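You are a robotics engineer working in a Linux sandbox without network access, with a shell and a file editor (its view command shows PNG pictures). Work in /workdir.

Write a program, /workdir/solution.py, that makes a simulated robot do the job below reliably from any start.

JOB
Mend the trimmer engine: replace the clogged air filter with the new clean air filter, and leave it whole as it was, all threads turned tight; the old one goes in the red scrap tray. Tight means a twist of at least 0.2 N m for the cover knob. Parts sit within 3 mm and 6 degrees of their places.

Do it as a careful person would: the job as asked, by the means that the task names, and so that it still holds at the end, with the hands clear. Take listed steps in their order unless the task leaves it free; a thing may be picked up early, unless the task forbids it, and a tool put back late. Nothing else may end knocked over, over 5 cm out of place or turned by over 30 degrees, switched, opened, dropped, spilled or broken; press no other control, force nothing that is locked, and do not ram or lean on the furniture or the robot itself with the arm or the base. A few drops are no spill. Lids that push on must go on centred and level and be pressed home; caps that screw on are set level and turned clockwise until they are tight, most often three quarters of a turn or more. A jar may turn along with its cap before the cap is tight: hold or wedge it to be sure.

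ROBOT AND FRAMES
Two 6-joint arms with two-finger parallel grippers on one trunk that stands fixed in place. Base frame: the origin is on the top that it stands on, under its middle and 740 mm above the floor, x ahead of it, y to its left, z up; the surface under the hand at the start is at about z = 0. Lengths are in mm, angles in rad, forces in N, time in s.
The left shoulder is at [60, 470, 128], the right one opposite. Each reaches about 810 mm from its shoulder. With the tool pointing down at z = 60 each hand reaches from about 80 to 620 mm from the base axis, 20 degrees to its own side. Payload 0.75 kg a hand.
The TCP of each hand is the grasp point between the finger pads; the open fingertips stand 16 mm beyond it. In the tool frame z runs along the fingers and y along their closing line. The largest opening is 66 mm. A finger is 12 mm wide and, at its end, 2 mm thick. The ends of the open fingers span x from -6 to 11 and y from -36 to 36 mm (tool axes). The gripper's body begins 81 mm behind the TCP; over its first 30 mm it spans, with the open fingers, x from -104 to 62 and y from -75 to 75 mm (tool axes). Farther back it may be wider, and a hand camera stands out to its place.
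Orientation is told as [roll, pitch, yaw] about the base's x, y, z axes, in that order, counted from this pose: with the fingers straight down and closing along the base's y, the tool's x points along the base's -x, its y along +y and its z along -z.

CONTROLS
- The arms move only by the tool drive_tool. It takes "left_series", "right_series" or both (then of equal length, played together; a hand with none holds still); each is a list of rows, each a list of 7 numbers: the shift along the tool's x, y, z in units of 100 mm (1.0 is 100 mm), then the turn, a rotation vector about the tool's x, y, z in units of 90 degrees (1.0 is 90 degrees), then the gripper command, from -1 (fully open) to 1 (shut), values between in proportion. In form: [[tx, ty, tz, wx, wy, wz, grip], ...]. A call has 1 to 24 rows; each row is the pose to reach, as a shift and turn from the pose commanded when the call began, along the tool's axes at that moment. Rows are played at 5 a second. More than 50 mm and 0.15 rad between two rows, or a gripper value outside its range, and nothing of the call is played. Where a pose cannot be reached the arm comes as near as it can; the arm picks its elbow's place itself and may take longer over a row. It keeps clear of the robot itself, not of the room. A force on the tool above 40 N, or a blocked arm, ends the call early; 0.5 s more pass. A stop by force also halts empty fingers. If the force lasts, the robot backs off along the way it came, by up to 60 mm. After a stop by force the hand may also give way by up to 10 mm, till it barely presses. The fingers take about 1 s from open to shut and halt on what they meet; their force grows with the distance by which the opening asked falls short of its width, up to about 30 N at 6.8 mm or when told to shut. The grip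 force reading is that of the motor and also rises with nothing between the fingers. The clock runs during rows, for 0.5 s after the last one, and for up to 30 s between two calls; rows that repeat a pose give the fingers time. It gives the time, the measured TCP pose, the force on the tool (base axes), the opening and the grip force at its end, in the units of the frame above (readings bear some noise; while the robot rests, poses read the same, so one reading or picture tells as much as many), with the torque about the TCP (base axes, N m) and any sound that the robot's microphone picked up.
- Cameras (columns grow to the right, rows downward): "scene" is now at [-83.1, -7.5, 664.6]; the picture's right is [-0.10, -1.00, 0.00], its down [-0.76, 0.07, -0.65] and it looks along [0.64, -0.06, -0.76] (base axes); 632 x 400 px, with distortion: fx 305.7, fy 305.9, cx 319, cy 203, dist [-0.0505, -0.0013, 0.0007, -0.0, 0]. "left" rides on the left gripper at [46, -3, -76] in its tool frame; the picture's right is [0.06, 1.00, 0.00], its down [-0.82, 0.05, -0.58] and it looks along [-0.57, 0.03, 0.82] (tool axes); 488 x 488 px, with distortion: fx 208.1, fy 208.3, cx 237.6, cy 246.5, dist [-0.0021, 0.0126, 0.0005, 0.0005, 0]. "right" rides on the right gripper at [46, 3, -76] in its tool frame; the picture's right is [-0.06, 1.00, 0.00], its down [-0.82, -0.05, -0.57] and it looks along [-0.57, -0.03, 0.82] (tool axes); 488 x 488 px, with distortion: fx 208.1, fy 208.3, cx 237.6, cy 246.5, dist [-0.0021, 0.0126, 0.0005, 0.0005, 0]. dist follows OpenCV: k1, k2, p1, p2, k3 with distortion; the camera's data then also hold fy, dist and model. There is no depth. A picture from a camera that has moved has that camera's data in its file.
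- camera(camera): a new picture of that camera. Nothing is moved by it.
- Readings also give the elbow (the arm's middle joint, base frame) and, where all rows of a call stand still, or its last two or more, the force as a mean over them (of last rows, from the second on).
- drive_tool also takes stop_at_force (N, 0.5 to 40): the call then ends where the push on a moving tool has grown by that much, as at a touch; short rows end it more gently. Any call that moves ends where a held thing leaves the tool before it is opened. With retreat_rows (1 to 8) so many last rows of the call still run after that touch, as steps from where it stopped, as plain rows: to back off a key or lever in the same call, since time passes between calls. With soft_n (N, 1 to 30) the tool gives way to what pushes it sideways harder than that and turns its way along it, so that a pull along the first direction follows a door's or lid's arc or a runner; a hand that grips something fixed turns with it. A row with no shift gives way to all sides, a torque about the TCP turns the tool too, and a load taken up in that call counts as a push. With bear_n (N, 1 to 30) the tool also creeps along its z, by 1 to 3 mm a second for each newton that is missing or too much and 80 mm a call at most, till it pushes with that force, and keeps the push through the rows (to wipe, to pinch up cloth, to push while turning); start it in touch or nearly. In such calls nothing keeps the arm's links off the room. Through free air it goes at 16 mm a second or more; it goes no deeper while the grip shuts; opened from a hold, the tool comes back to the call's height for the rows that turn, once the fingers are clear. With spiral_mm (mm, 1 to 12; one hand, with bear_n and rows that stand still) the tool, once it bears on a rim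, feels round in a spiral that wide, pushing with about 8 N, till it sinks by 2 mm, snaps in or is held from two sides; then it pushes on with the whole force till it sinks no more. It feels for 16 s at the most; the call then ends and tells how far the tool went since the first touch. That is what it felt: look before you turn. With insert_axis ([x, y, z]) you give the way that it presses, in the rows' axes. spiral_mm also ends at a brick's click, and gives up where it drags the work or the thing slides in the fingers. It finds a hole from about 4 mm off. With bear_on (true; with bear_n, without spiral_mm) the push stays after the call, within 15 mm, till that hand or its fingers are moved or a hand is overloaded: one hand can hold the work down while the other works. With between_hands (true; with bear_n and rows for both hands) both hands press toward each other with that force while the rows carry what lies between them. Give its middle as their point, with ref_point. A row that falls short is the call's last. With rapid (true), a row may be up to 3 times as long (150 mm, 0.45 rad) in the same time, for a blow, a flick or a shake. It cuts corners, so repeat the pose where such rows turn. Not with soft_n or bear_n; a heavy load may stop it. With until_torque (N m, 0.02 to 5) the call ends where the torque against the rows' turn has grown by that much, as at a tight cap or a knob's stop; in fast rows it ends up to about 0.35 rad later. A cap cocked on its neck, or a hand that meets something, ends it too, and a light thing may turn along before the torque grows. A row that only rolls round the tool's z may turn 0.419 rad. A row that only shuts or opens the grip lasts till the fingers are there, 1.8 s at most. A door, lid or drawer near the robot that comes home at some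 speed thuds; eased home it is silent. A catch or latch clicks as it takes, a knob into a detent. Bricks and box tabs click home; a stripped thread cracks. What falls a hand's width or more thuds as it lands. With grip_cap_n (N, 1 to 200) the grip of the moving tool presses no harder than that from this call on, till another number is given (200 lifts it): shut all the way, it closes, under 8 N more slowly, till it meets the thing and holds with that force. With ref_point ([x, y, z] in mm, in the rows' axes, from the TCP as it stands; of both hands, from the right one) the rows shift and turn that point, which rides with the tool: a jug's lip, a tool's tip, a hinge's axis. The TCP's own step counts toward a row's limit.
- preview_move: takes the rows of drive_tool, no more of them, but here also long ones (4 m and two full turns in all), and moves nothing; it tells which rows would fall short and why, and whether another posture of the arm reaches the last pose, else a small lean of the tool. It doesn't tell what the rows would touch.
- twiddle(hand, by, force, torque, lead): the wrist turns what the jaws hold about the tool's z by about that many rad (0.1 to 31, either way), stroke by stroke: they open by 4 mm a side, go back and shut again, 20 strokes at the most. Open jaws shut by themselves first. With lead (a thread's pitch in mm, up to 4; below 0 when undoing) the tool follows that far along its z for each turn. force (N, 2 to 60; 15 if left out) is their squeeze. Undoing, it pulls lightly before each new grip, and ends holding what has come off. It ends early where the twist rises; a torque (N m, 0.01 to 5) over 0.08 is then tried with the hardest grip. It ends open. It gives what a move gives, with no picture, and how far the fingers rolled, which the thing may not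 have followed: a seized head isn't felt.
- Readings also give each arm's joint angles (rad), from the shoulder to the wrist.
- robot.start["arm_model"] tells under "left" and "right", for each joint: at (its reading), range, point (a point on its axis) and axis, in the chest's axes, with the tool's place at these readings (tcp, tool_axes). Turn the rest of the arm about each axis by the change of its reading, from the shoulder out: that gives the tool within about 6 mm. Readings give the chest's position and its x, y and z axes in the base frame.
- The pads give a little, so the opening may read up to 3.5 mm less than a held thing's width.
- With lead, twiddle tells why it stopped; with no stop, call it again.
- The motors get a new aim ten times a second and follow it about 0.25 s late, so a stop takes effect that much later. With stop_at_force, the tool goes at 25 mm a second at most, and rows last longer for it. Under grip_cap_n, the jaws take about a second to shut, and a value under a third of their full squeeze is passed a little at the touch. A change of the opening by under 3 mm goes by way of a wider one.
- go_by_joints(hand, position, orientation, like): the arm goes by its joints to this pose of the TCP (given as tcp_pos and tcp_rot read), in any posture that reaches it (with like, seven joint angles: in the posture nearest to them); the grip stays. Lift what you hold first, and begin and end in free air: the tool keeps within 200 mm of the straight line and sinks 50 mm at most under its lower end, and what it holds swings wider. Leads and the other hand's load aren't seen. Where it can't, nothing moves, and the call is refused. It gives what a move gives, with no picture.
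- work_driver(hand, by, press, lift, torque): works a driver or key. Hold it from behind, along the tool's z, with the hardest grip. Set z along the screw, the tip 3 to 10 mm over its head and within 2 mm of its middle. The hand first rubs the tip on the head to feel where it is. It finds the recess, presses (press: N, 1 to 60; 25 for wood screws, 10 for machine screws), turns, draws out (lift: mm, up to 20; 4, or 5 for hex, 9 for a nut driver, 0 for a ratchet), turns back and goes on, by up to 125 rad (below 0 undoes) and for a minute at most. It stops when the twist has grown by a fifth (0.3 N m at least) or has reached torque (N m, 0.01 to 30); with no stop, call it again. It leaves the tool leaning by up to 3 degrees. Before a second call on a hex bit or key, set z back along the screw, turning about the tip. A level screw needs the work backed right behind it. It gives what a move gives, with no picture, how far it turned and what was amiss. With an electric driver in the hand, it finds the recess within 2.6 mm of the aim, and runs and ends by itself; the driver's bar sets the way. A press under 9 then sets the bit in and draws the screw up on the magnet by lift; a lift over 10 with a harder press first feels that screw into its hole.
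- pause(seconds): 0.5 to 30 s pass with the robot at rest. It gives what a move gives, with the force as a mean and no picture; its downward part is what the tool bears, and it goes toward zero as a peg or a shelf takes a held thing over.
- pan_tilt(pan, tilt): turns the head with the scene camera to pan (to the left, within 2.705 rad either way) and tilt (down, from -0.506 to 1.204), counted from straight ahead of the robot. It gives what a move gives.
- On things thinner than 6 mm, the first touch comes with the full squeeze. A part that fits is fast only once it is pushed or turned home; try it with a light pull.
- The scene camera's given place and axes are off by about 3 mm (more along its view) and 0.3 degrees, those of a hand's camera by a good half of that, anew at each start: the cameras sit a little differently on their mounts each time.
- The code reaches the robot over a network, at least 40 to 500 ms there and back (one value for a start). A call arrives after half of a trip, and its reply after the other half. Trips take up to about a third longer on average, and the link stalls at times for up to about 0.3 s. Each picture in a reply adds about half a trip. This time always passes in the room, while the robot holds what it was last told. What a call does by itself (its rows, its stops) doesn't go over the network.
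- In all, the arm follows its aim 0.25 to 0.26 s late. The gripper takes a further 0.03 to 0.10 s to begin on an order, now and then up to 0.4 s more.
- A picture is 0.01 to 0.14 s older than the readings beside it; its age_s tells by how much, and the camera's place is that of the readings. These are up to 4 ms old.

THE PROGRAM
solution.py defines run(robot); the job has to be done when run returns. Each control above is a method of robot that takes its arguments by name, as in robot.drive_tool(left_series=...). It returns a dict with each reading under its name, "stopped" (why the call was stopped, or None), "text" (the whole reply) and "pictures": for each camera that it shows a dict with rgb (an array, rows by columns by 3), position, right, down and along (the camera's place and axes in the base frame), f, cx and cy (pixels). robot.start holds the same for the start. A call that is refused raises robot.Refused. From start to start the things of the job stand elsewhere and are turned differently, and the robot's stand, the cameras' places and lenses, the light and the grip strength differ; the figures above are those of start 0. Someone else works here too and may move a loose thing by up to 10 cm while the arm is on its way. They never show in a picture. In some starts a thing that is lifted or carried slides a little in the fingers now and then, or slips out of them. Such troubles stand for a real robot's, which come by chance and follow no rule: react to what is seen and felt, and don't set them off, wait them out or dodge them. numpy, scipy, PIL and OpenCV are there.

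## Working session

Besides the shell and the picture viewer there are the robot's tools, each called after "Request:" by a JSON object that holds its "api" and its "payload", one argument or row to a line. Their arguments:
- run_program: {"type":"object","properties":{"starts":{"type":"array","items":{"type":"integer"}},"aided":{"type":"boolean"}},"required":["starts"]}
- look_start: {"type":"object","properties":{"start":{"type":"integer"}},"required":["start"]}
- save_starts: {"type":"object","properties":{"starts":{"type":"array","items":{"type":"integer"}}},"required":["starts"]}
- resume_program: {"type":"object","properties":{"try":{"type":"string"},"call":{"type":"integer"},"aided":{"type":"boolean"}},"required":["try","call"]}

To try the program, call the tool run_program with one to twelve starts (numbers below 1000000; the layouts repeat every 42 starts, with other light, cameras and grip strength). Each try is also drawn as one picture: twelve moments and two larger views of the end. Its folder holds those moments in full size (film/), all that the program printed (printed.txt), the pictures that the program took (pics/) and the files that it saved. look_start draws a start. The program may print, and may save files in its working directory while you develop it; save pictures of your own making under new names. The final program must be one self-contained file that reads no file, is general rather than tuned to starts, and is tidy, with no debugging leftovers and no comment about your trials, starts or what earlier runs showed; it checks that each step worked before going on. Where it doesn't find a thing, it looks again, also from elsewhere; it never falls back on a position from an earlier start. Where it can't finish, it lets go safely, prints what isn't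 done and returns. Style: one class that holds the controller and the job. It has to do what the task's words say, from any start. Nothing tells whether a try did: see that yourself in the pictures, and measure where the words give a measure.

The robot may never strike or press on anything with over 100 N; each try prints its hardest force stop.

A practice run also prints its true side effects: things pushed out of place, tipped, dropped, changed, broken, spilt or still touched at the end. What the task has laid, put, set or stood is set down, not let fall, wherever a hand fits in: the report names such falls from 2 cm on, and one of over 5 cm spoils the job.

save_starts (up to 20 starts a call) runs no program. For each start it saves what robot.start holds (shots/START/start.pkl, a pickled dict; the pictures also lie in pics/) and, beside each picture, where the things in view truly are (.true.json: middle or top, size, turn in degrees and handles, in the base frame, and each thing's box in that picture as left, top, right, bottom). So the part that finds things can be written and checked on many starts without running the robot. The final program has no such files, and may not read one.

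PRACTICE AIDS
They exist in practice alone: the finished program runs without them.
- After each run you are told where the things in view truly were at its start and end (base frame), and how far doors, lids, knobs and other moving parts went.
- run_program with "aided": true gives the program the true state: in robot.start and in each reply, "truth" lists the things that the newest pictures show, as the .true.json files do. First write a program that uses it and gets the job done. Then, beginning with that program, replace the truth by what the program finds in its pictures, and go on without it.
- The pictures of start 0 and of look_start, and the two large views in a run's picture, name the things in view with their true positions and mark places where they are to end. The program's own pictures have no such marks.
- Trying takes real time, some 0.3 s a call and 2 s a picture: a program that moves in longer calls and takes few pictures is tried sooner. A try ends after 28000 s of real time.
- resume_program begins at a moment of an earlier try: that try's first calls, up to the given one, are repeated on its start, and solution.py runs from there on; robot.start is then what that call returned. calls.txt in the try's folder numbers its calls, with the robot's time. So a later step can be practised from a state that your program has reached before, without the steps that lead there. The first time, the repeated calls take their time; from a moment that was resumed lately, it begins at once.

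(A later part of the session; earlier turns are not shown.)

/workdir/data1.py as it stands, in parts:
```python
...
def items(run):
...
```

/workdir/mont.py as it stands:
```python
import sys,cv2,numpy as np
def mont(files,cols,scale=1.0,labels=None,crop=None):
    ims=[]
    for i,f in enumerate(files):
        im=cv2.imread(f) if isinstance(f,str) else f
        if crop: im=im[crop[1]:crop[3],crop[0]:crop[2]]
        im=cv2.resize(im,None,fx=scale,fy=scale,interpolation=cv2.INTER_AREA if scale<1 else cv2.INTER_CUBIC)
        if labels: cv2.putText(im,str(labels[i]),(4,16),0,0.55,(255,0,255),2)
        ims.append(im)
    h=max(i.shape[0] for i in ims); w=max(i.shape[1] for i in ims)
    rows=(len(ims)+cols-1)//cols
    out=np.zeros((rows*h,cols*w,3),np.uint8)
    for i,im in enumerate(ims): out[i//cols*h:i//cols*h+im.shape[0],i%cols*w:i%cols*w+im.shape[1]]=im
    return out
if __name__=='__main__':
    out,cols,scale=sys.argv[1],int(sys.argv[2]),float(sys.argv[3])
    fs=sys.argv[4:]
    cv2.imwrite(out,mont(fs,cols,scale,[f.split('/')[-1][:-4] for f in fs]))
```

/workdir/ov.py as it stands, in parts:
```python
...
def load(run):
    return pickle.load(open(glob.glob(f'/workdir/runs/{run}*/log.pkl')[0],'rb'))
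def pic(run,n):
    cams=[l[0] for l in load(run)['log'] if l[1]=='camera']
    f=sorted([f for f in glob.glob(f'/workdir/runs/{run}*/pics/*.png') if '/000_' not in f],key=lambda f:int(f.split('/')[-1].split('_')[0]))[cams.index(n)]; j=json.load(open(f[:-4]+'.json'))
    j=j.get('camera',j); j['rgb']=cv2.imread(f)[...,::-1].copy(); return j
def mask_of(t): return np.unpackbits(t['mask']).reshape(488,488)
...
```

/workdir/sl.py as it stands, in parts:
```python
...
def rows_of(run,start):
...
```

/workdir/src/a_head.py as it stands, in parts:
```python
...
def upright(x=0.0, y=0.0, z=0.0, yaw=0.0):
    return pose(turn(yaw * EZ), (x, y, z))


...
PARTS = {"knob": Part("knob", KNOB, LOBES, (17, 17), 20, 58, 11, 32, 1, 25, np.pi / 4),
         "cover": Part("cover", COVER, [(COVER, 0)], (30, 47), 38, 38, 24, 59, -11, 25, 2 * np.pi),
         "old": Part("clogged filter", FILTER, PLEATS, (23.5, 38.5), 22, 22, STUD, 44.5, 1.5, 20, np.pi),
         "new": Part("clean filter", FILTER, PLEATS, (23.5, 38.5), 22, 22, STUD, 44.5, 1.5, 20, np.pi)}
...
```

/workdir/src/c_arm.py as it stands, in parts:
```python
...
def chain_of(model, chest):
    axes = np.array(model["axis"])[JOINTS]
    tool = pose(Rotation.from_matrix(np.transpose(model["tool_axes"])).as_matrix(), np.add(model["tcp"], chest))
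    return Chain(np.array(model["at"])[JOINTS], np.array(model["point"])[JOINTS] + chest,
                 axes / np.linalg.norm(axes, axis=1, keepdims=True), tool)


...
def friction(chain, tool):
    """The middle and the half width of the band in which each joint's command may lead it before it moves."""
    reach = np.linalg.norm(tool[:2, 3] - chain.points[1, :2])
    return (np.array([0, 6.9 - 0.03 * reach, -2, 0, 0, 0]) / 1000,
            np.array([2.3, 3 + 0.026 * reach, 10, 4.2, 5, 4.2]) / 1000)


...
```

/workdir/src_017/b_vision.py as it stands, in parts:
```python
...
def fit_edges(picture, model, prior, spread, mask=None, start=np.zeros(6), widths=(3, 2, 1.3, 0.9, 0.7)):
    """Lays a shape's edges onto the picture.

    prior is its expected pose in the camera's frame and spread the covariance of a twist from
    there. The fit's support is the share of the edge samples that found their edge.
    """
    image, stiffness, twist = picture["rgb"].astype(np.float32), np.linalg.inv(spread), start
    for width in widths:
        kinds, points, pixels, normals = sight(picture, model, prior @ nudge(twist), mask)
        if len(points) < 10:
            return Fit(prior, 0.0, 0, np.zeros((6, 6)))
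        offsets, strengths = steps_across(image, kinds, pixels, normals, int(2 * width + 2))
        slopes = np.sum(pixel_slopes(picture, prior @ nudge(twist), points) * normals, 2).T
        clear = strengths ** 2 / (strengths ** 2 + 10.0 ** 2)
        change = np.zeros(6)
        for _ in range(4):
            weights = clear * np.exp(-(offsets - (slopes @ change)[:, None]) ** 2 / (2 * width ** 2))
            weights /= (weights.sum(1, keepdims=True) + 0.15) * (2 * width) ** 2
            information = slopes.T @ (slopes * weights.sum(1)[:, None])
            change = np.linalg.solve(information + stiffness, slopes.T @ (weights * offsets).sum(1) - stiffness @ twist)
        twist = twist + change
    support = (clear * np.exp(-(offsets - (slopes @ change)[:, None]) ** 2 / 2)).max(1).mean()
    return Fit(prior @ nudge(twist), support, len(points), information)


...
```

View /workdir/runs/018_start35/film.png

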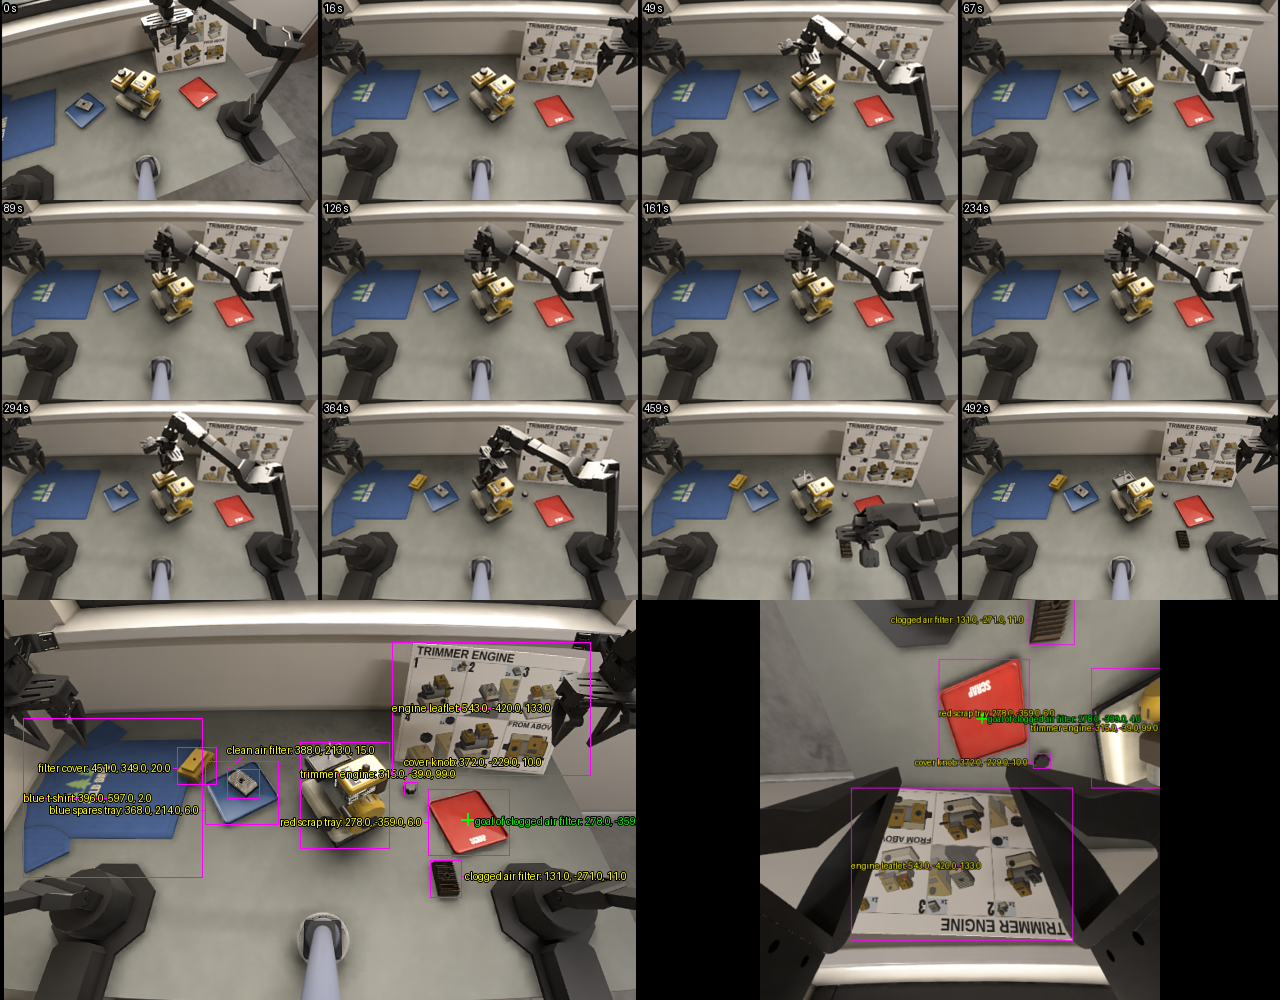

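```bash
cd /workdir && awk '/n=65 t/,/STEP lay the cover/' runs/018_start0/printed.txt | cut -c1-170 | head -50; awk '/n=213 t/,/n=226/' runs/018_start0/printed.txt | cut -c1-170 | head -32; cat ov.py
```

```text
STEP lay the knob aside at n=65 t=122 cpu=8 wall=146
[plan knob] n=65 t=122
   -> ['left', ([0.0, 0.0, -1.0], 23, [-0.01, -0.01]), ([490.0, 210.0, 20.0], -113, [0.0, 0.0]), True] 0.3s
[set_down knob] n=65 t=122
    d67 t131 l to [490. 210.  54.] err [-1.   3.4 -1.3] [ 0.3  0.6 -0.4] F [1.0, -1.1, 2.3] w 30.7 n 29 
    p68 knob/left sup 0.75 n 43 strain 0 [-0.   0.1 -0.3] [ 0.  -0.1  0.1]
    p68 engine/ sup 0.00 n 0 strain 0 [0. 0. 0.] [0. 0. 0.]
      = inhand [ 0.1  0.1 -1. ] [0.5 0.4] T knob [493.0, 203.0, 45.0] 45.0 1 est [489.  213.3  43.4]
    d69 t134 l to [490. 210.  33.] err [-1.6  0.3 -2. ] [ 0.   0.1 -0. ] F [1.8, 0.3, 3.0] w 30.7 n 4 
    ! 70 ["stopped in row 11 (left hand): the force on the tool changed by as much as was asked; the commanded pose now lies on the row's lin"]
    d70 t136 l to [490. 210.   9.] err [-2.2  0.3  8.3] [-0.1  0.   0.1] F [-2.5, 1.7, -0.7] w 30.7 n 12 STOP
    d72 t140 l to [487. 210.  48.] err [0.6 0.3 0.2] [-0.1 -0.1 -0.2] F [0.8, -1.0, -5.7] w 49.6 n 4 
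    p73 engine/ sup 0.00 n 0 strain 0 [0. 0. 0.] [0. 0. 0.]
    p73 knob/table sup 0.52 n 64 strain 2 [ 0.4 -1.4 -3.8] [-0.3  0.1 -0.1]
Trouble when trying to lay the knob aside: the knob isn't where it was
STEP draw the hands back at n=73 t=140 cpu=9 wall=167
[draw_back ] n=73 t=140
    d75 t144 l to [488. 210. 111.] err [-1.1  0.1 -1.9] [0.  0.2 0.1] F [1.4, -0.6, -5.8] w 65.8 n 7 
STEP find the knob at n=75 t=144 cpu=9 wall=169
[search knob] n=75 t=144
    d76 t146 l to [471. 221. 200.] err [ 0.4 -0.4  0.5] [0.  0.  0.2] F [1.2, -1.0, -4.4] w 65.8 n 4 
    p77 engine/ sup 0.89 n 33 strain 2 [ 2.1 -0.4  0.9] [-0.  -0.  -0.1]
   places [(np.float64(0.48), array([482., 210.])), (np.float64(0.47), array([481., 209.])), (np.float64(0.39), array([455., 286.])), (np.float64(0.25), array([449., 283.
[visit knob] n=77 t=146
    d78 t148 l to [465. 221. 130.] err [-0.9  0.6  1. ] [ 0.2 -0.2 -0.1] F [2.8, -1.3, 2.8] w 65.8 n 3 
    p79 engine/ sup 0.00 n 0 strain 0 [0. 0. 0.] [0. 0. 0.]
    p79 knob/table sup 0.50 n 64 strain 0 [-1.1  1.7  0.6] [-0.  -0.   4.9]
   tilted [np.float64(0.53), np.float64(0.51), np.float64(0.48), np.float64(0.52)]
[visit knob] n=80 t=148
    d81 t151 l to [464. 220. 130.] err [ 0.1 -0.2 -0.5] [ 0.1  0.5 -0.1] F [-9.5, 7.0, -2.5] w 65.8 n 1 
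    p82 engine/ sup 0.00 n 0 strain 0 [0. 0. 0.] [0. 0. 0.]
    p82 knob/table sup 0.49 n 64 strain 0 [-1.7  1.6  0. ] [-0.   0.1  1. ]
   tilted [np.float64(0.51), np.float64(0.52), np.float64(0.49), np.float64(0.54)]
    d84 t156 l to [260. 423. 310.] err [-2.2  2.  -0.2] [ 0.3 -0.4  0. ] F [0.1, -0.3, -3.4] w 65.8 n 12 
   places [(np.float64(0.74), array([490., 201.])), (np.float64(0.54), array([313., 278.])), (np.float64(0.49), array([314., 339.])), (np.float64(0.43), array([341., 256.
[visit knob] n=86 t=157
    d87 t161 l to [473. 212. 130.] err [-0.1 -1.6  4. ] [-0.5 -0.2  0.1] F [-9.8, 5.7, -3.1] w 65.8 n 13 
    p88 engine/ sup 0.00 n 0 strain 0 [0. 0. 0.] [0. 0. 0.]
    p88 knob/table sup 0.56 n 62 strain 2 [-7.6 -8.3 -2. ] [-0.3 -0.1 -4. ]
      = T knob [491.0, 200.0, 10.0] 44.0 0 est [485.7 208.6   9.7]
STEP lay the cover aside at n=88 t=161 cpu=12 wall=190
STEP start the knob on its thread at n=213 t=368 cpu=33 wall=462
[plan knob] n=213 t=368
   -> ['left', ([0.0, 0.0, 1.0], 0, [0.0, 0.0]), ([270.0, 62.0, 196.0], -146, [0.0, 0.0]), True] 0.4s
[reach_for left knob] n=213 t=368
    d214 t374 l to [483. 210.  95.] err [0.5 1.8 1.1] [ 0.2 -0.  -0.1] F [1.6, -0.3, 3.6] w 65.8 n 20 
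    p215 engine/ sup 0.00 n 0 strain 0 [0. 0. 0.] [0. 0. 0.]
    p215 knob/table sup 0.58 n 64 strain 0 [ 0.3  1.3 -0.7] [-0.1  0.1 -1.2]
      = T knob [491.0, 200.0, 10.0] 44.0 0 est [484.2 208.9   8.8]
    d216 t376 l to [484. 209.  46.] err [-0.4 -0.   0.1] [-0.   0.1  0.1] F [1.7, -0.4, 3.6] w 50.0 n 3 
    p217 engine/ sup 0.00 n 0 strain 0 [0. 0. 0.] [0. 0. 0.]
    p217 knob/table sup 0.53 n 62 strain 1 [-0.1  0.4 -1.4] [-0.3  0.2 -0.4]
Trouble when trying to start the knob on its thread: the knob isn't where it was
STEP draw the hands back at n=217 t=376 cpu=34 wall=471
[draw_back ] n=217 t=376
    d219 t381 l to [483. 209. 104.] err [-0.3  0.2 -0.9] [0.1 0.3 0. ] F [1.1, 0.2, -4.9] w 66.4 n 7 
STEP find the knob at n=219 t=381 cpu=34 wall=473
[search knob] n=219 t=381
    d220 t382 l to [467. 219. 200.] err [-0.  -0.3  0. ] [ 0.1  0.1 -0.1] F [1.6, -1.0, -3.6] w 66.4 n 4 
    p221 engine/ sup 0.89 n 34 strain 3 [ 0.4 -2.5  0.8] [-0.1 -0.  -0.2]
   places [(np.float64(0.51), array([480., 208.])), (np.float64(0.41), array([454., 285.])), (np.float64(0.25), array([451., 294.])), (np.float64(0.25), array([434., 337.
[visit knob] n=221 t=382
    d222 t384 l to [463. 219. 130.] err [-0.2  0.6  1.9] [0.1 0.2 0.4] F [0.8, -0.5, 3.2] w 66.4 n 3 
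    p223 engine/ sup 0.00 n 0 strain 0 [0. 0. 0.] [0. 0. 0.]
    p223 knob/table sup 0.50 n 64 strain 1 [-1.2  1.7 -0.1] [-0.1  0.  -6.8]
   tilted [np.float64(0.53), np.float64(0.52), np.float64(0.47), np.float64(0.55)]
    d225 t390 l to [260. 423. 310.] err [-1.   1.2 -1.5] [ 0.4 -0.1  0. ] F [1.7, -0.9, -3.8] w 66.4 n 12 
   places [(np.float64(0.74), array([490., 201.])), (np.float64(0.47), array([313., 339.])), (np.float64(0.42), array([302., 267.])), (np.float64(0.38), array([475., 332.
[visit knob] n=227 t=391
    d228 t395 l to [473. 212. 130.] err [-1.  -1.4  2.4] [-0.6 -0.2  0.4] F [-9.8, 6.7, -2.8] w 66.4 n 13 
    p229 engine/ sup 0.00 n 0 strain 0 [0. 0. 0.] [0. 0. 0.]
    p229 knob/table sup 0.52 n 64 strain 2 [ -4.3 -11.1  -1.1] [-0.2 -0.1 -3.8]
   tilted [np.float64(0.52), np.float64(0.48), np.float64(0.52), np.float64(0.49)]
# ov.py RUN n[:crop] ... : overlays of traces
import sys,pickle,json,glob
exec(''.join(open(f'/workdir/src/{n}.py').read() for n in('a_head','b_vision','c_arm')))
from mont import mont
np.set_printoptions(precision=2,suppress=True,linewidth=200)
import functools
@functools.lru_cache(8)
def load(run):
    return pickle.load(open(glob.glob(f'/workdir/runs/{run}*/log.pkl')[0],'rb'))
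def pic(run,n):
    cams=[l[0] for l in load(run)['log'] if l[1]=='camera']
    f=sorted([f for f in glob.glob(f'/workdir/runs/{run}*/pics/*.png') if '/000_' not in f],key=lambda f:int(f.split('/')[-1].split('_')[0]))[cams.index(n)]; j=json.load(open(f[:-4]+'.json'))
    j=j.get('camera',j); j['rgb']=cv2.imread(f)[...,::-1].copy(); return j
def mask_of(t): return np.unpackbits(t['mask']).reshape(488,488)
def model_of(t): return Shape(*t['model']) if t['model'] else TRAY if t['name']=='tray' else PARTS[t['name']].shape
def draw(c,model,T,s,mask,im):
    k,X,uv,n=sight(c,model,T,mask)
    if len(k)==0: return im
    off,g=steps_across(c['rgb'].astype(np.float32),k,uv,n,3); good=((np.abs(off)<1)&(g>6)).any(1)
    for p,o in zip(uv,good): cv2.circle(im,tuple(((p+.5)*s*8-4).astype(int)),int(8*1.3),(0,200,0) if o else (255,0,255),-1,cv2.LINE_AA,3)
    return im
def overlay(run,L,n,s=1.0,crop=None):
    c=pic(run,n); im=cv2.resize(c['rgb'][...,::-1],None,fx=s,fy=s,interpolation=cv2.INTER_CUBIC)
    for t in L['traces']:
        if t['n']==n: draw(c,model_of(t),t['fit'][0],s,mask_of(t),im)
    if crop: im=im[int(crop[1]*s):int(crop[3]*s),int(crop[0]*s):int(crop[2]*s)]
    return im
if __name__=='__main__':
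    run,s,cols=sys.argv[1],float(sys.argv[2]),int(sys.argv[3]); L=load(run); a=sys.argv[4:]; crop=None
    if ',' in a[0]: crop=list(map(int,a.pop(0).split(',')))
    cv2.imwrite('/workdir/v/a.png',mont([overlay(run,L,int(n),s,crop) for n in a],cols,1,a))
```

```bash
cd /workdir && awk '/n=10 t/,/n=45 t/' runs/018_start35/printed.txt | cut -c1-180 | head -70
```

```text
STEP undo the knob at n=10 t=12 cpu=3 wall=18
[best_stroke ] n=10 t=12
   -> ['right', ([0.0, -2.0, 2.0], 90, [0.0, 0.2]), np.float64(0.9909425604498692), np.float64(2.790942560449869)] 0.1s
[reach_for right knob] n=10 t=12
    d11 t16 l to [260. 423. 310.] err [ 0.1  0.2 -0.5] [ 0.2 -0.4  0. ] F [0.8, -0.7, -4.5] w 66.1 n 11 
    d12 t20 r to [341. -35. 273.] err [-3.1  1.4 -0.2] [ 0.   0.1 -0.4] F [-6.3, -10.8, -6.9] w 65.8 n 18 
    p13 engine/ sup 0.84 n 272 strain 1 [-0.2 -1.9 -0.6] [-1.5 -0.  -0.2]
      = TE [319.0, -42.0] -141.0
    d14 t22 r to [359. -11. 224.] err [-1.1  1.3  0.5] [ 0.1 -0.1  0.1] F [-2.1, -3.0, -0.1] w 49.8 n 3 
    p15 engine/ sup 0.78 n 204 strain 1 [0.3 0.4 0.3] [ 0.1  0.1 -0.1]
      = TE [319.0, -42.0] -141.0
    d16 t23 r to [358. -11. 224.] err [ 0.4  1.4 -0.9] [-0.4 -0.  -0.1] F [7.9, 12.9, 4.6] w 49.8 n 1 
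    p17 engine/ sup 0.78 n 202 strain 0 [-0.1 -0.2  0. ] [-0. -0.  0.]
      = TE [319.0, -42.0] -141.0
    d18 t25 r to [358. -11. 198.] err [ 0.5  0.9 -2.3] [-0.1  0.1 -0.1] F [9.8, 17.5, 4.6] w 49.8 n 6 
    d19 t26 r to [358. -11. 198.] err [1.5 0.3 0.8] [-0.1 -0.4  0.3] F [3.0, 3.3, -4.4] w 49.8 n 1 
    p20 engine/ sup 0.77 n 170 strain 1 [ 0.1 -0.1  0.5] [-0.   0.   0.1]
      = TE [319.0, -42.0] -141.0
    d21 t27 r to [358. -11. 198.] err [-0.3 -0.   3.9] [-0.1 -0.3  0.1] F [0.4, -0.8, -3.7] w 49.8 n 1 
    p22 engine/ sup 0.76 n 177 strain 0 [0.1 0.1 0. ] [ 0.  -0.   0.1]
      = TE [319.0, -42.0] -141.0
    d23 t29 r to [358. -11. 198.] err [-1.   0.1 -3.1] [ 0.   0.3 -0.4] F [1.1, 2.1, 2.9] w 49.8 n 1 
    p24 engine/ sup 0.78 n 171 strain 1 [ 0.2 -0.2  0.2] [ 0.  0. -0.]
      = TE [319.0, -42.0] -141.0
    d25 t30 r to [358. -11. 198.] err [ 1.4 -0.4 -2. ] [0.4 0.1 0. ] F [0.0, 1.2, 3.1] w 49.8 n 1 
    p26 engine/ sup 0.77 n 170 strain 0 [0.1 0.1 0. ] [ 0.  -0.1  0. ]
      = TE [319.0, -42.0] -141.0
    d27 t31 r to [358. -11. 198.] err [ 0.3  0.2 -1.8] [0.2 0.2 0.1] F [9.3, 16.3, 4.4] w 49.8 n 1 
    p28 engine/ sup 0.76 n 172 strain 1 [-0.2 -0.  -0.2] [ 0.1 -0.  -0. ]
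      = TE [319.0, -42.0] -141.0
    p29 engine/ sup 0.76 n 171 strain 2 [-0.3  0.3 -0.4] [ 0.1 -0.  -0.1]
    p29 knob/engine sup 0.75 n 62 strain 0 [-0.   0.2 -0.9] [-0.1  0.3  0.6]
      = knob [-0.   0.2 -0.9] [-0.1  0.3] yaw 0.6 TE [319.0, -42.0] -141.0 T knob [362.0, -11.0, 186.0] -141.0 0 est [361.2 -10.5 185.1]
    d31 t37 r to [362. -14. 198.] err [-0.3 -0.1 -0. ] [-0.1  0.1  0. ] F [-10.3, -12.4, -0.7] w 30.7 n 15 
    s31 t37 spin 1.80 F [-10.3, -12.4, -0.7] M [0.14, -0.51, -0.09] w 30.7 j6 -0.93 z 197.7 
    d33 t43 r to [357. -11. 198.] err [-0.5  0.9 -0. ] [-0.   0.  -0.3] F [-7.1, -13.7, -5.8] w 49.9 n 15 
    s33 t43 spin -1.80 F [-7.1, -13.7, -5.8] M [0.22, -0.08, 0.04] w 49.9 j6 0.939 z 197.6 
    p34 engine/ sup 0.78 n 172 strain 0 [ 0.1 -0.2  0.1] [ 0.  -0.   0.1]
    p34 knob/engine sup 0.81 n 61 strain 1 [-0.   0.2  0.4] [ 0.4 -0.6  4.2]
      = knob [-0.   0.2 -0.2] [ 0.4 -0.6] yaw 4.2 TE [319.0, -42.0] -141.0 T knob [362.0, -11.0, 186.0] -46.0 0 est [361.1 -10.7 185.9]
    d35 t44 r to [359. -11. 198.] err [-0.6  0.9 -1.4] [-0.   0.3  0.4] F [9.3, 15.3, 4.6] w 49.9 n 1 
    d37 t49 r to [362. -12. 196.] err [-1.1  0.6 -0. ] [-0.   0.2  0.2] F [-10.6, -12.3, -0.1] w 32.6 n 16 
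    s37 t49 spin 1.81 F [-10.6, -12.3, -0.1] M [0.24, -0.52, -0.1] w 32.6 j6 -0.927 z 195.6 
    ! 39 ['stops so far: 1', 'stopped in row 7 (right hand): the arm was blocked; the commanded pose is now the measured one']
    d39 t52 r to [360. -11. 194.] err [ 0.  -2.6 -3.7] [-14.5  -0.5 -84.9] F [-7.7, -10.6, -0.6] w 50.2 n 15 STOP
    s39 t52 spin -1.80 F [-7.7, -10.6, -0.6] M [0.18, -0.2, 0.2] w 50.2 j6 -0.628 z 190.8 STOP
    p40 engine/ sup 0.26 n 165 strain 1 [0.5 0.4 0. ] [ 0.  -0.1  0.1]
Trouble when trying to undo the knob: the engine isn't where it was
STEP draw the hands back at n=40 t=52 cpu=7 wall=76
[draw_back ] n=40 t=52
    ! 41 ['stops so far: 1']
    ! 42 ['stops so far: 1']
    d42 t56 r to [357. -18. 253.] err [1.4 1.7 2.3] [ 0.2 -0.3  0.8] F [-7.8, -9.9, -5.9] w 66.2 n 7 
STEP find the engine and the trays at n=42 t=56 cpu=7 wall=79
[survey ] n=42 t=56
    ! 43 ['stops so far: 1']
    d43 t60 r to [ 260. -423.  310.] err [-2.2  0.7 -6.1] [-0.1  0.9 -0.1] F [3.9, 1.4, 2.0] w 66.2 n 18 
    ! 44 ['stops so far: 1']
STEP undo the knob at n=45 t=61 cpu=9 wall=87
```

```bash
cd /workdir && rm -f v/a.png && python3 ov.py 018_start0 3 3 160,100,320,280 73 79 215 217 && cp v/a.png v/b.png && python3 ov.py 018_start35 1.2 3 29 34 40
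```

```text
(no output)
```

View /workdir/v/b.png

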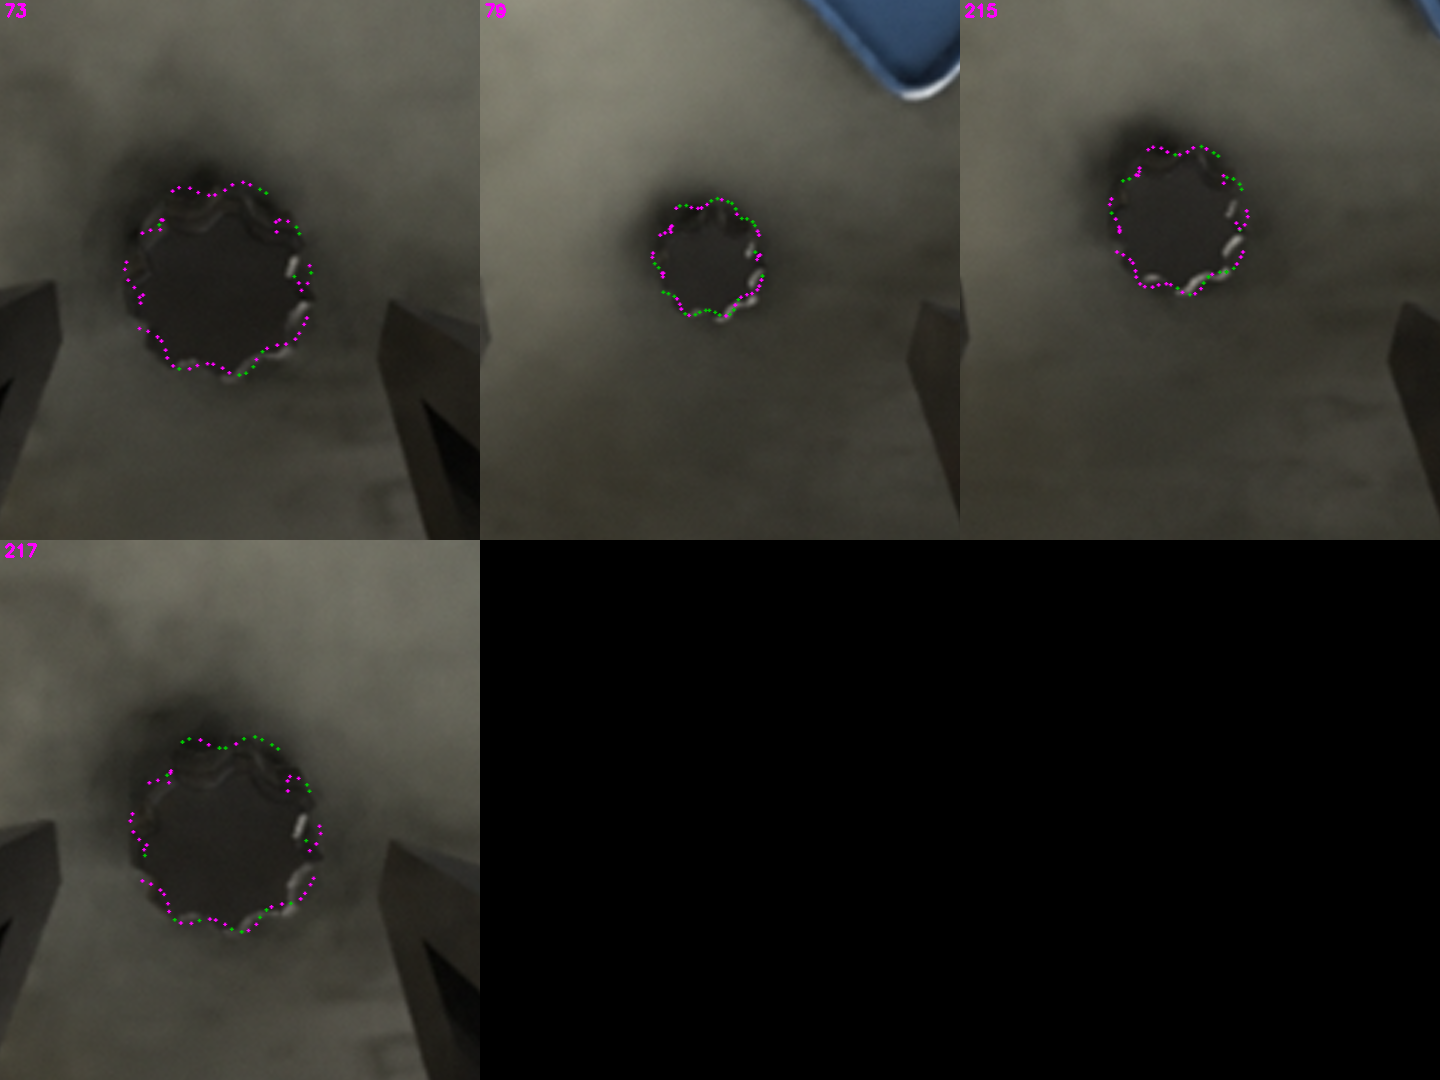

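View /workdir/v/a.png

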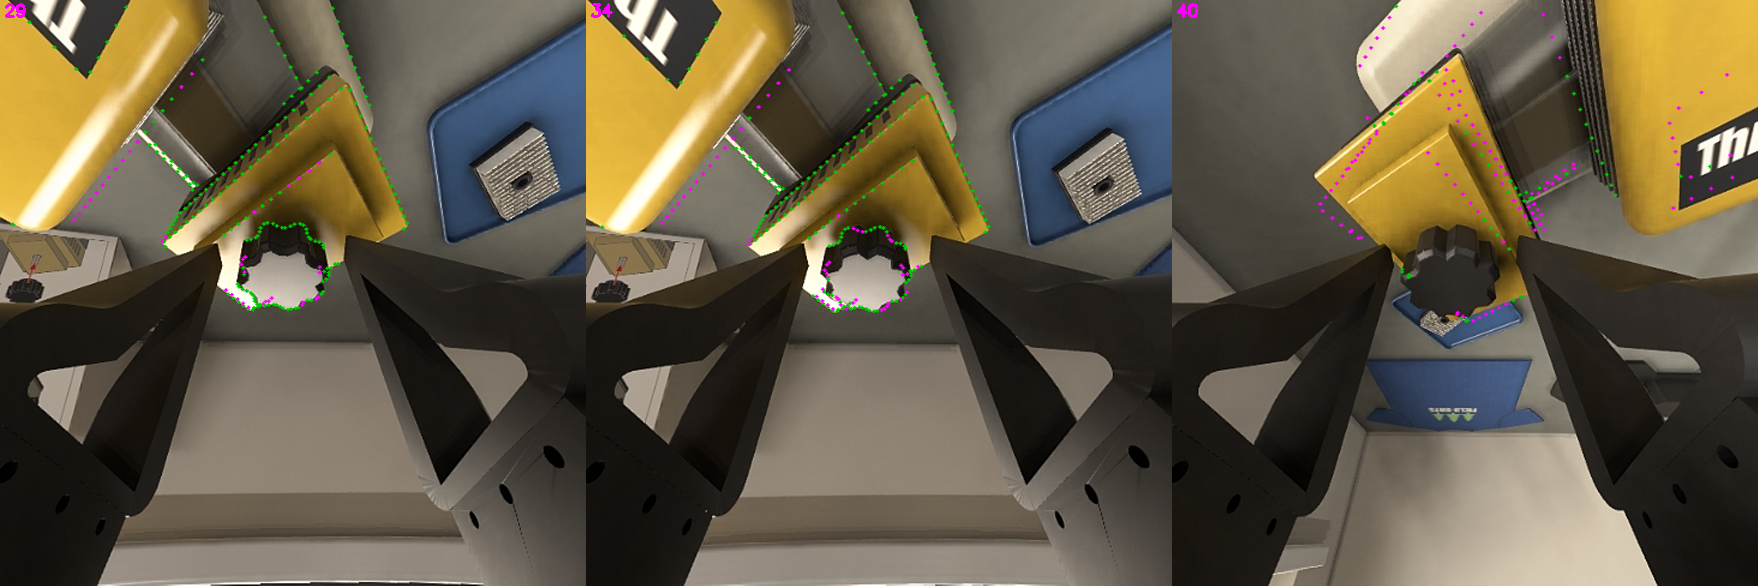

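```bash
cd /workdir && cat > sl3.py <<'EOF'
from sl import *
for run,st in(('018_start0',0),('018_start2',2),('018_start35',35),('017_start6',6)):
    D=rows_of(run,st); S=pickle.load(open(f'shots/{st}/start.pkl','rb'))
    for s in('left','right'):
        ch=chain_of(S['arm_model'][s],S['chest position']); E=[d for d in D if d['s']==s]
        k=next((i for i,d in enumerate(E) if not d['ok']),len(E)); E=E[:k]
        if len(E)<15: continue
        out=[]
        for j in(0,1,2,3,4):
            edge={1:.85,-1:-.85}; a=[];b=[];u={1:[],-1:[]}
            for d in E:
                if abs(d['dq'][j])<.0015 or d['vel'][j]*d['dq'][j]<=0 or d['stopped'] or (d['w']<40 and abs(d['p'][2]-200)<12): continue
                w=int(np.sign(d['dq'][j])); mi,ha=friction(ch,upright(*d['p'])); x=(d['slack'][j]-mi[j])/ha[j]
                a.append((x-.85*w)*ha[j]); b.append((x-edge[w])*ha[j]); edge[w]+=.5*(x-edge[w]); u[w].append(x)
            out.append('j%d n%d nom %.1f ad %.1f (%+.1f %+.1f)'%(j,len(a),1e3*np.sqrt(np.mean(np.square(a))),1e3*np.sqrt(np.mean(np.square(b))),np.mean(u[1]),np.mean(u[-1])))
        print(run,s[0],' | '.join(out))
EOF
python3 sl3.py 2>/dev/null
```

```text
018_start0 l j0 n8 nom 5.4 ad 6.5 (+1.3 +0.5) | j1 n13 nom 4.4 ad 5.1 (+0.9 -0.9) | j2 n15 nom 7.2 ad 7.9 (+0.9 -0.5) | j3 n11 nom 5.7 ad 6.7 (+0.9 -1.1) | j4 n18 nom 5.2 ad 6.2 (+0.5 -0.8)
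018_start0 r j0 n8 nom 8.2 ad 9.7 (-0.2 +0.8) | j1 n15 nom 4.7 ad 5.9 (+1.0 -0.7) | j2 n16 nom 8.7 ad 9.4 (+0.3 -0.6) | j3 n13 nom 12.0 ad 9.9 (+1.3 +1.5) | j4 n14 nom 7.1 ad 6.1 (+0.5 +0.0)
018_start2 l j0 n10 nom 4.8 ad 4.9 (-0.2 +1.3) | j1 n17 nom 3.5 ad 3.8 (+0.9 -0.6) | j2 n23 nom 5.0 ad 5.0 (+0.5 -0.7) | j3 n13 nom 8.8 ad 6.8 (+1.5 +1.1) | j4 n20 nom 2.9 ad 3.1 (+0.6 -0.5)
018_start2 r j0 n21 nom 6.2 ad 4.7 (+1.6 -3.1) | j1 n21 nom 6.9 ad 3.6 (-0.0 -1.3) | j2 n24 nom 4.5 ad 3.9 (+0.5 -1.1) | j3 n23 nom 12.3 ad 7.8 (+3.2 +1.9) | j4 n26 nom 3.6 ad 3.8 (+0.8 -1.2)
018_start35 r j0 n41 nom 3.2 ad 3.4 (+0.7 -0.6) | j1 n48 nom 18.9 ad 15.7 (-0.0 -1.1) | j2 n53 nom 36.9 ad 24.4 (+2.3 +2.7) | j3 n63 nom 4.0 ad 3.5 (+0.0 -0.8) | j4 n53 nom 21.6 ad 15.9 (-3.0 -3.0)
017_start6 l j0 n13 nom 4.7 ad 5.6 (+1.6 -0.1) | j1 n15 nom 5.4 ad 6.8 (+1.0 -0.8) | j2 n19 nom 3.9 ad 4.8 (+0.9 -1.0) | j3 n13 nom 6.7 ad 7.6 (+0.2 -1.4) | j4 n17 nom 4.3 ad 4.6 (+1.5 -0.9)
017_start6 r j0 n11 nom 6.8 ad 5.9 (+2.5 +1.9) | j1 n14 nom 5.9 ad 4.9 (+0.5 -1.0) | j2 n15 nom 10.2 ad 9.1 (+1.0 +0.5) | j3 n14 nom 6.8 ad 5.1 (-0.8 -1.1) | j4 n13 nom 7.1 ad 6.2 (-0.9 -1.0)
```

```bash
cd /workdir && cat > ct.py <<'EOF'
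# support of true fits and of decoys, for variants of the edge clearness
import sys; from ov import *
import ov
src=''.join(open(f'/workdir/src/{n}.py').read() for n in('a_head','b_vision'))
def variant(a,b):
    g={}; s=src.replace("clear = strengths ** 2 / (strengths ** 2 + 10.0 ** 2)",f"light = cv2.remap(cv2.blur(image, (7, 7)), pixels[:, None].astype(np.float32), None, cv2.INTER_NEAREST).mean(2)\n        clear = strengths ** 2 / (strengths ** 2 + np.minimum({a} + {b} * light, 10) ** 2)"); exec(s,g); return g
V=[variant(10,0),variant(3,.06),variant(1,.08)]
rng=np.random.default_rng(0); R={}
for run in('018_start0','018_start2','018_start35','017_start6'):
    L=load(run); T=[t for t in L['traces'] if t['name'] in PARTS and t['fit'][1]>.45 and not(run=='018_start0' and t['n']>230)]
    keys={}
    for t in T: keys.setdefault((t['name'],t['owner'] if t['owner'] in('table','engine') else 'hand'),[]).append(t)
    for key,ts in keys.items():
        for t in sorted(ts,key=lambda t:t['fit'][1])[:2]:
            c=pic(run,t['n']); m=mask_of(t); a=rng.uniform(0,6.28); off=upright(55*np.cos(a),55*np.sin(a),0,.5)
            row=[g['match'](c,g['PARTS'][t['name']],p,t['spread'],m) for p in(t['prior'],t['prior']@off) for g in V]
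            R.setdefault(key,[]).append([f.support for f in row])
for k,v in R.items(): v=np.array(v); print(k,len(v),'true min',v[:,:3].min(0),'mean',v[:,:3].mean(0),'decoy max',v[:,3:].max(0),'mean',v[:,3:].mean(0))
EOF
time python3 ct.py
```

```text
('new', 'table') 6 true min [0.85 0.85 0.86] mean [0.89 0.9  0.9 ] decoy max [0.56 0.57 0.58] mean [0.38 0.41 0.41]
('knob', 'engine') 8 true min [0.51 0.52 0.52] mean [0.78 0.79 0.8 ] decoy max [0.44 0.46 0.46] mean [0.26 0.28 0.28]
('knob', 'hand') 8 true min [0.75 0.85 0.86] mean [0.88 0.89 0.9 ] decoy max [0.44 0.42 0.45] mean [0.12 0.12 0.13]
('knob', 'table') 6 true min [0.49 0.59 0.62] mean [0.62 0.71 0.74] decoy max [0.39 0.42 0.43] mean [0.12 0.13 0.13]
('cover', 'hand') 8 true min [0.51 0.54 0.55] mean [0.75 0.76 0.76] decoy max [0.21 0.22 0.23] mean [0.14 0.15 0.17]
('cover', 'table') 6 true min [0.79 0.81 0.81] mean [0.83 0.84 0.84] decoy max [0.15 0.17 0.18] mean [0.12 0.13 0.13]
('old', 'hand') 8 true min [0.78 0.81 0.82] mean [0.85 0.89 0.89] decoy max [0.21 0.21 0.22] mean [0.09 0.1  0.1 ]
('old', 'table') 7 true min [0.76 0.85 0.87] mean [0.84 0.88 0.89] decoy max [0.15 0.18 0.19] mean [0.08 0.09 0.1 ]
('new', 'hand') 4 true min [0.86 0.87 0.87] mean [0.89 0.9  0.9 ] decoy max [0.4  0.36 0.37] mean [0.2  0.2  0.19]
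('new', 'engine') 2 true min [0.86 0.86 0.86] mean [0.87 0.87 0.87] decoy max [0.23 0.23 0.23] mean [0.22 0.23 0.23]
('cover', 'engine') 2 true min [0.81 0.81 0.81] mean [0.81 0.81 0.81] decoy max [0.19 0.2  0.2 ] mean [0.15 0.16 0.16]
real	1m31.754s
user	2m34.844s
sys	0m3.227s
```

```bash
cd /workdir && for r in 018_start0 018_start2 018_start35 017_start6; do grep -E "^    p[0-9]+ (cover|knob|old|new)/(left|right|engine) sup 0\.[0-6]" runs/$r/printed.txt | sed "s/^/$r/" | cut -c1-110; done | head -30; grep -hE "^    p[0-9]+ engine/ " runs/018*/printed.txt | awk '$6>=35{print $4}' | sort -n | awk '{a[NR]=$1} END{print a[1],a[2],a[3],a[5],a[10],a[int(NR/2)],NR}'
```

```text
018_start0    p51 knob/engine sup 0.51 n 62 strain 2 [ 0.2 -1.3  1.5] [ 0.1 -0.   2.1]
018_start35    p192 cover/left sup 0.51 n 148 strain 20 [-1.2 -1.9 -6.3] [0.7 2.  0.4]
0.26 0.28 0.54 0.62 0.68 0.78 123
```

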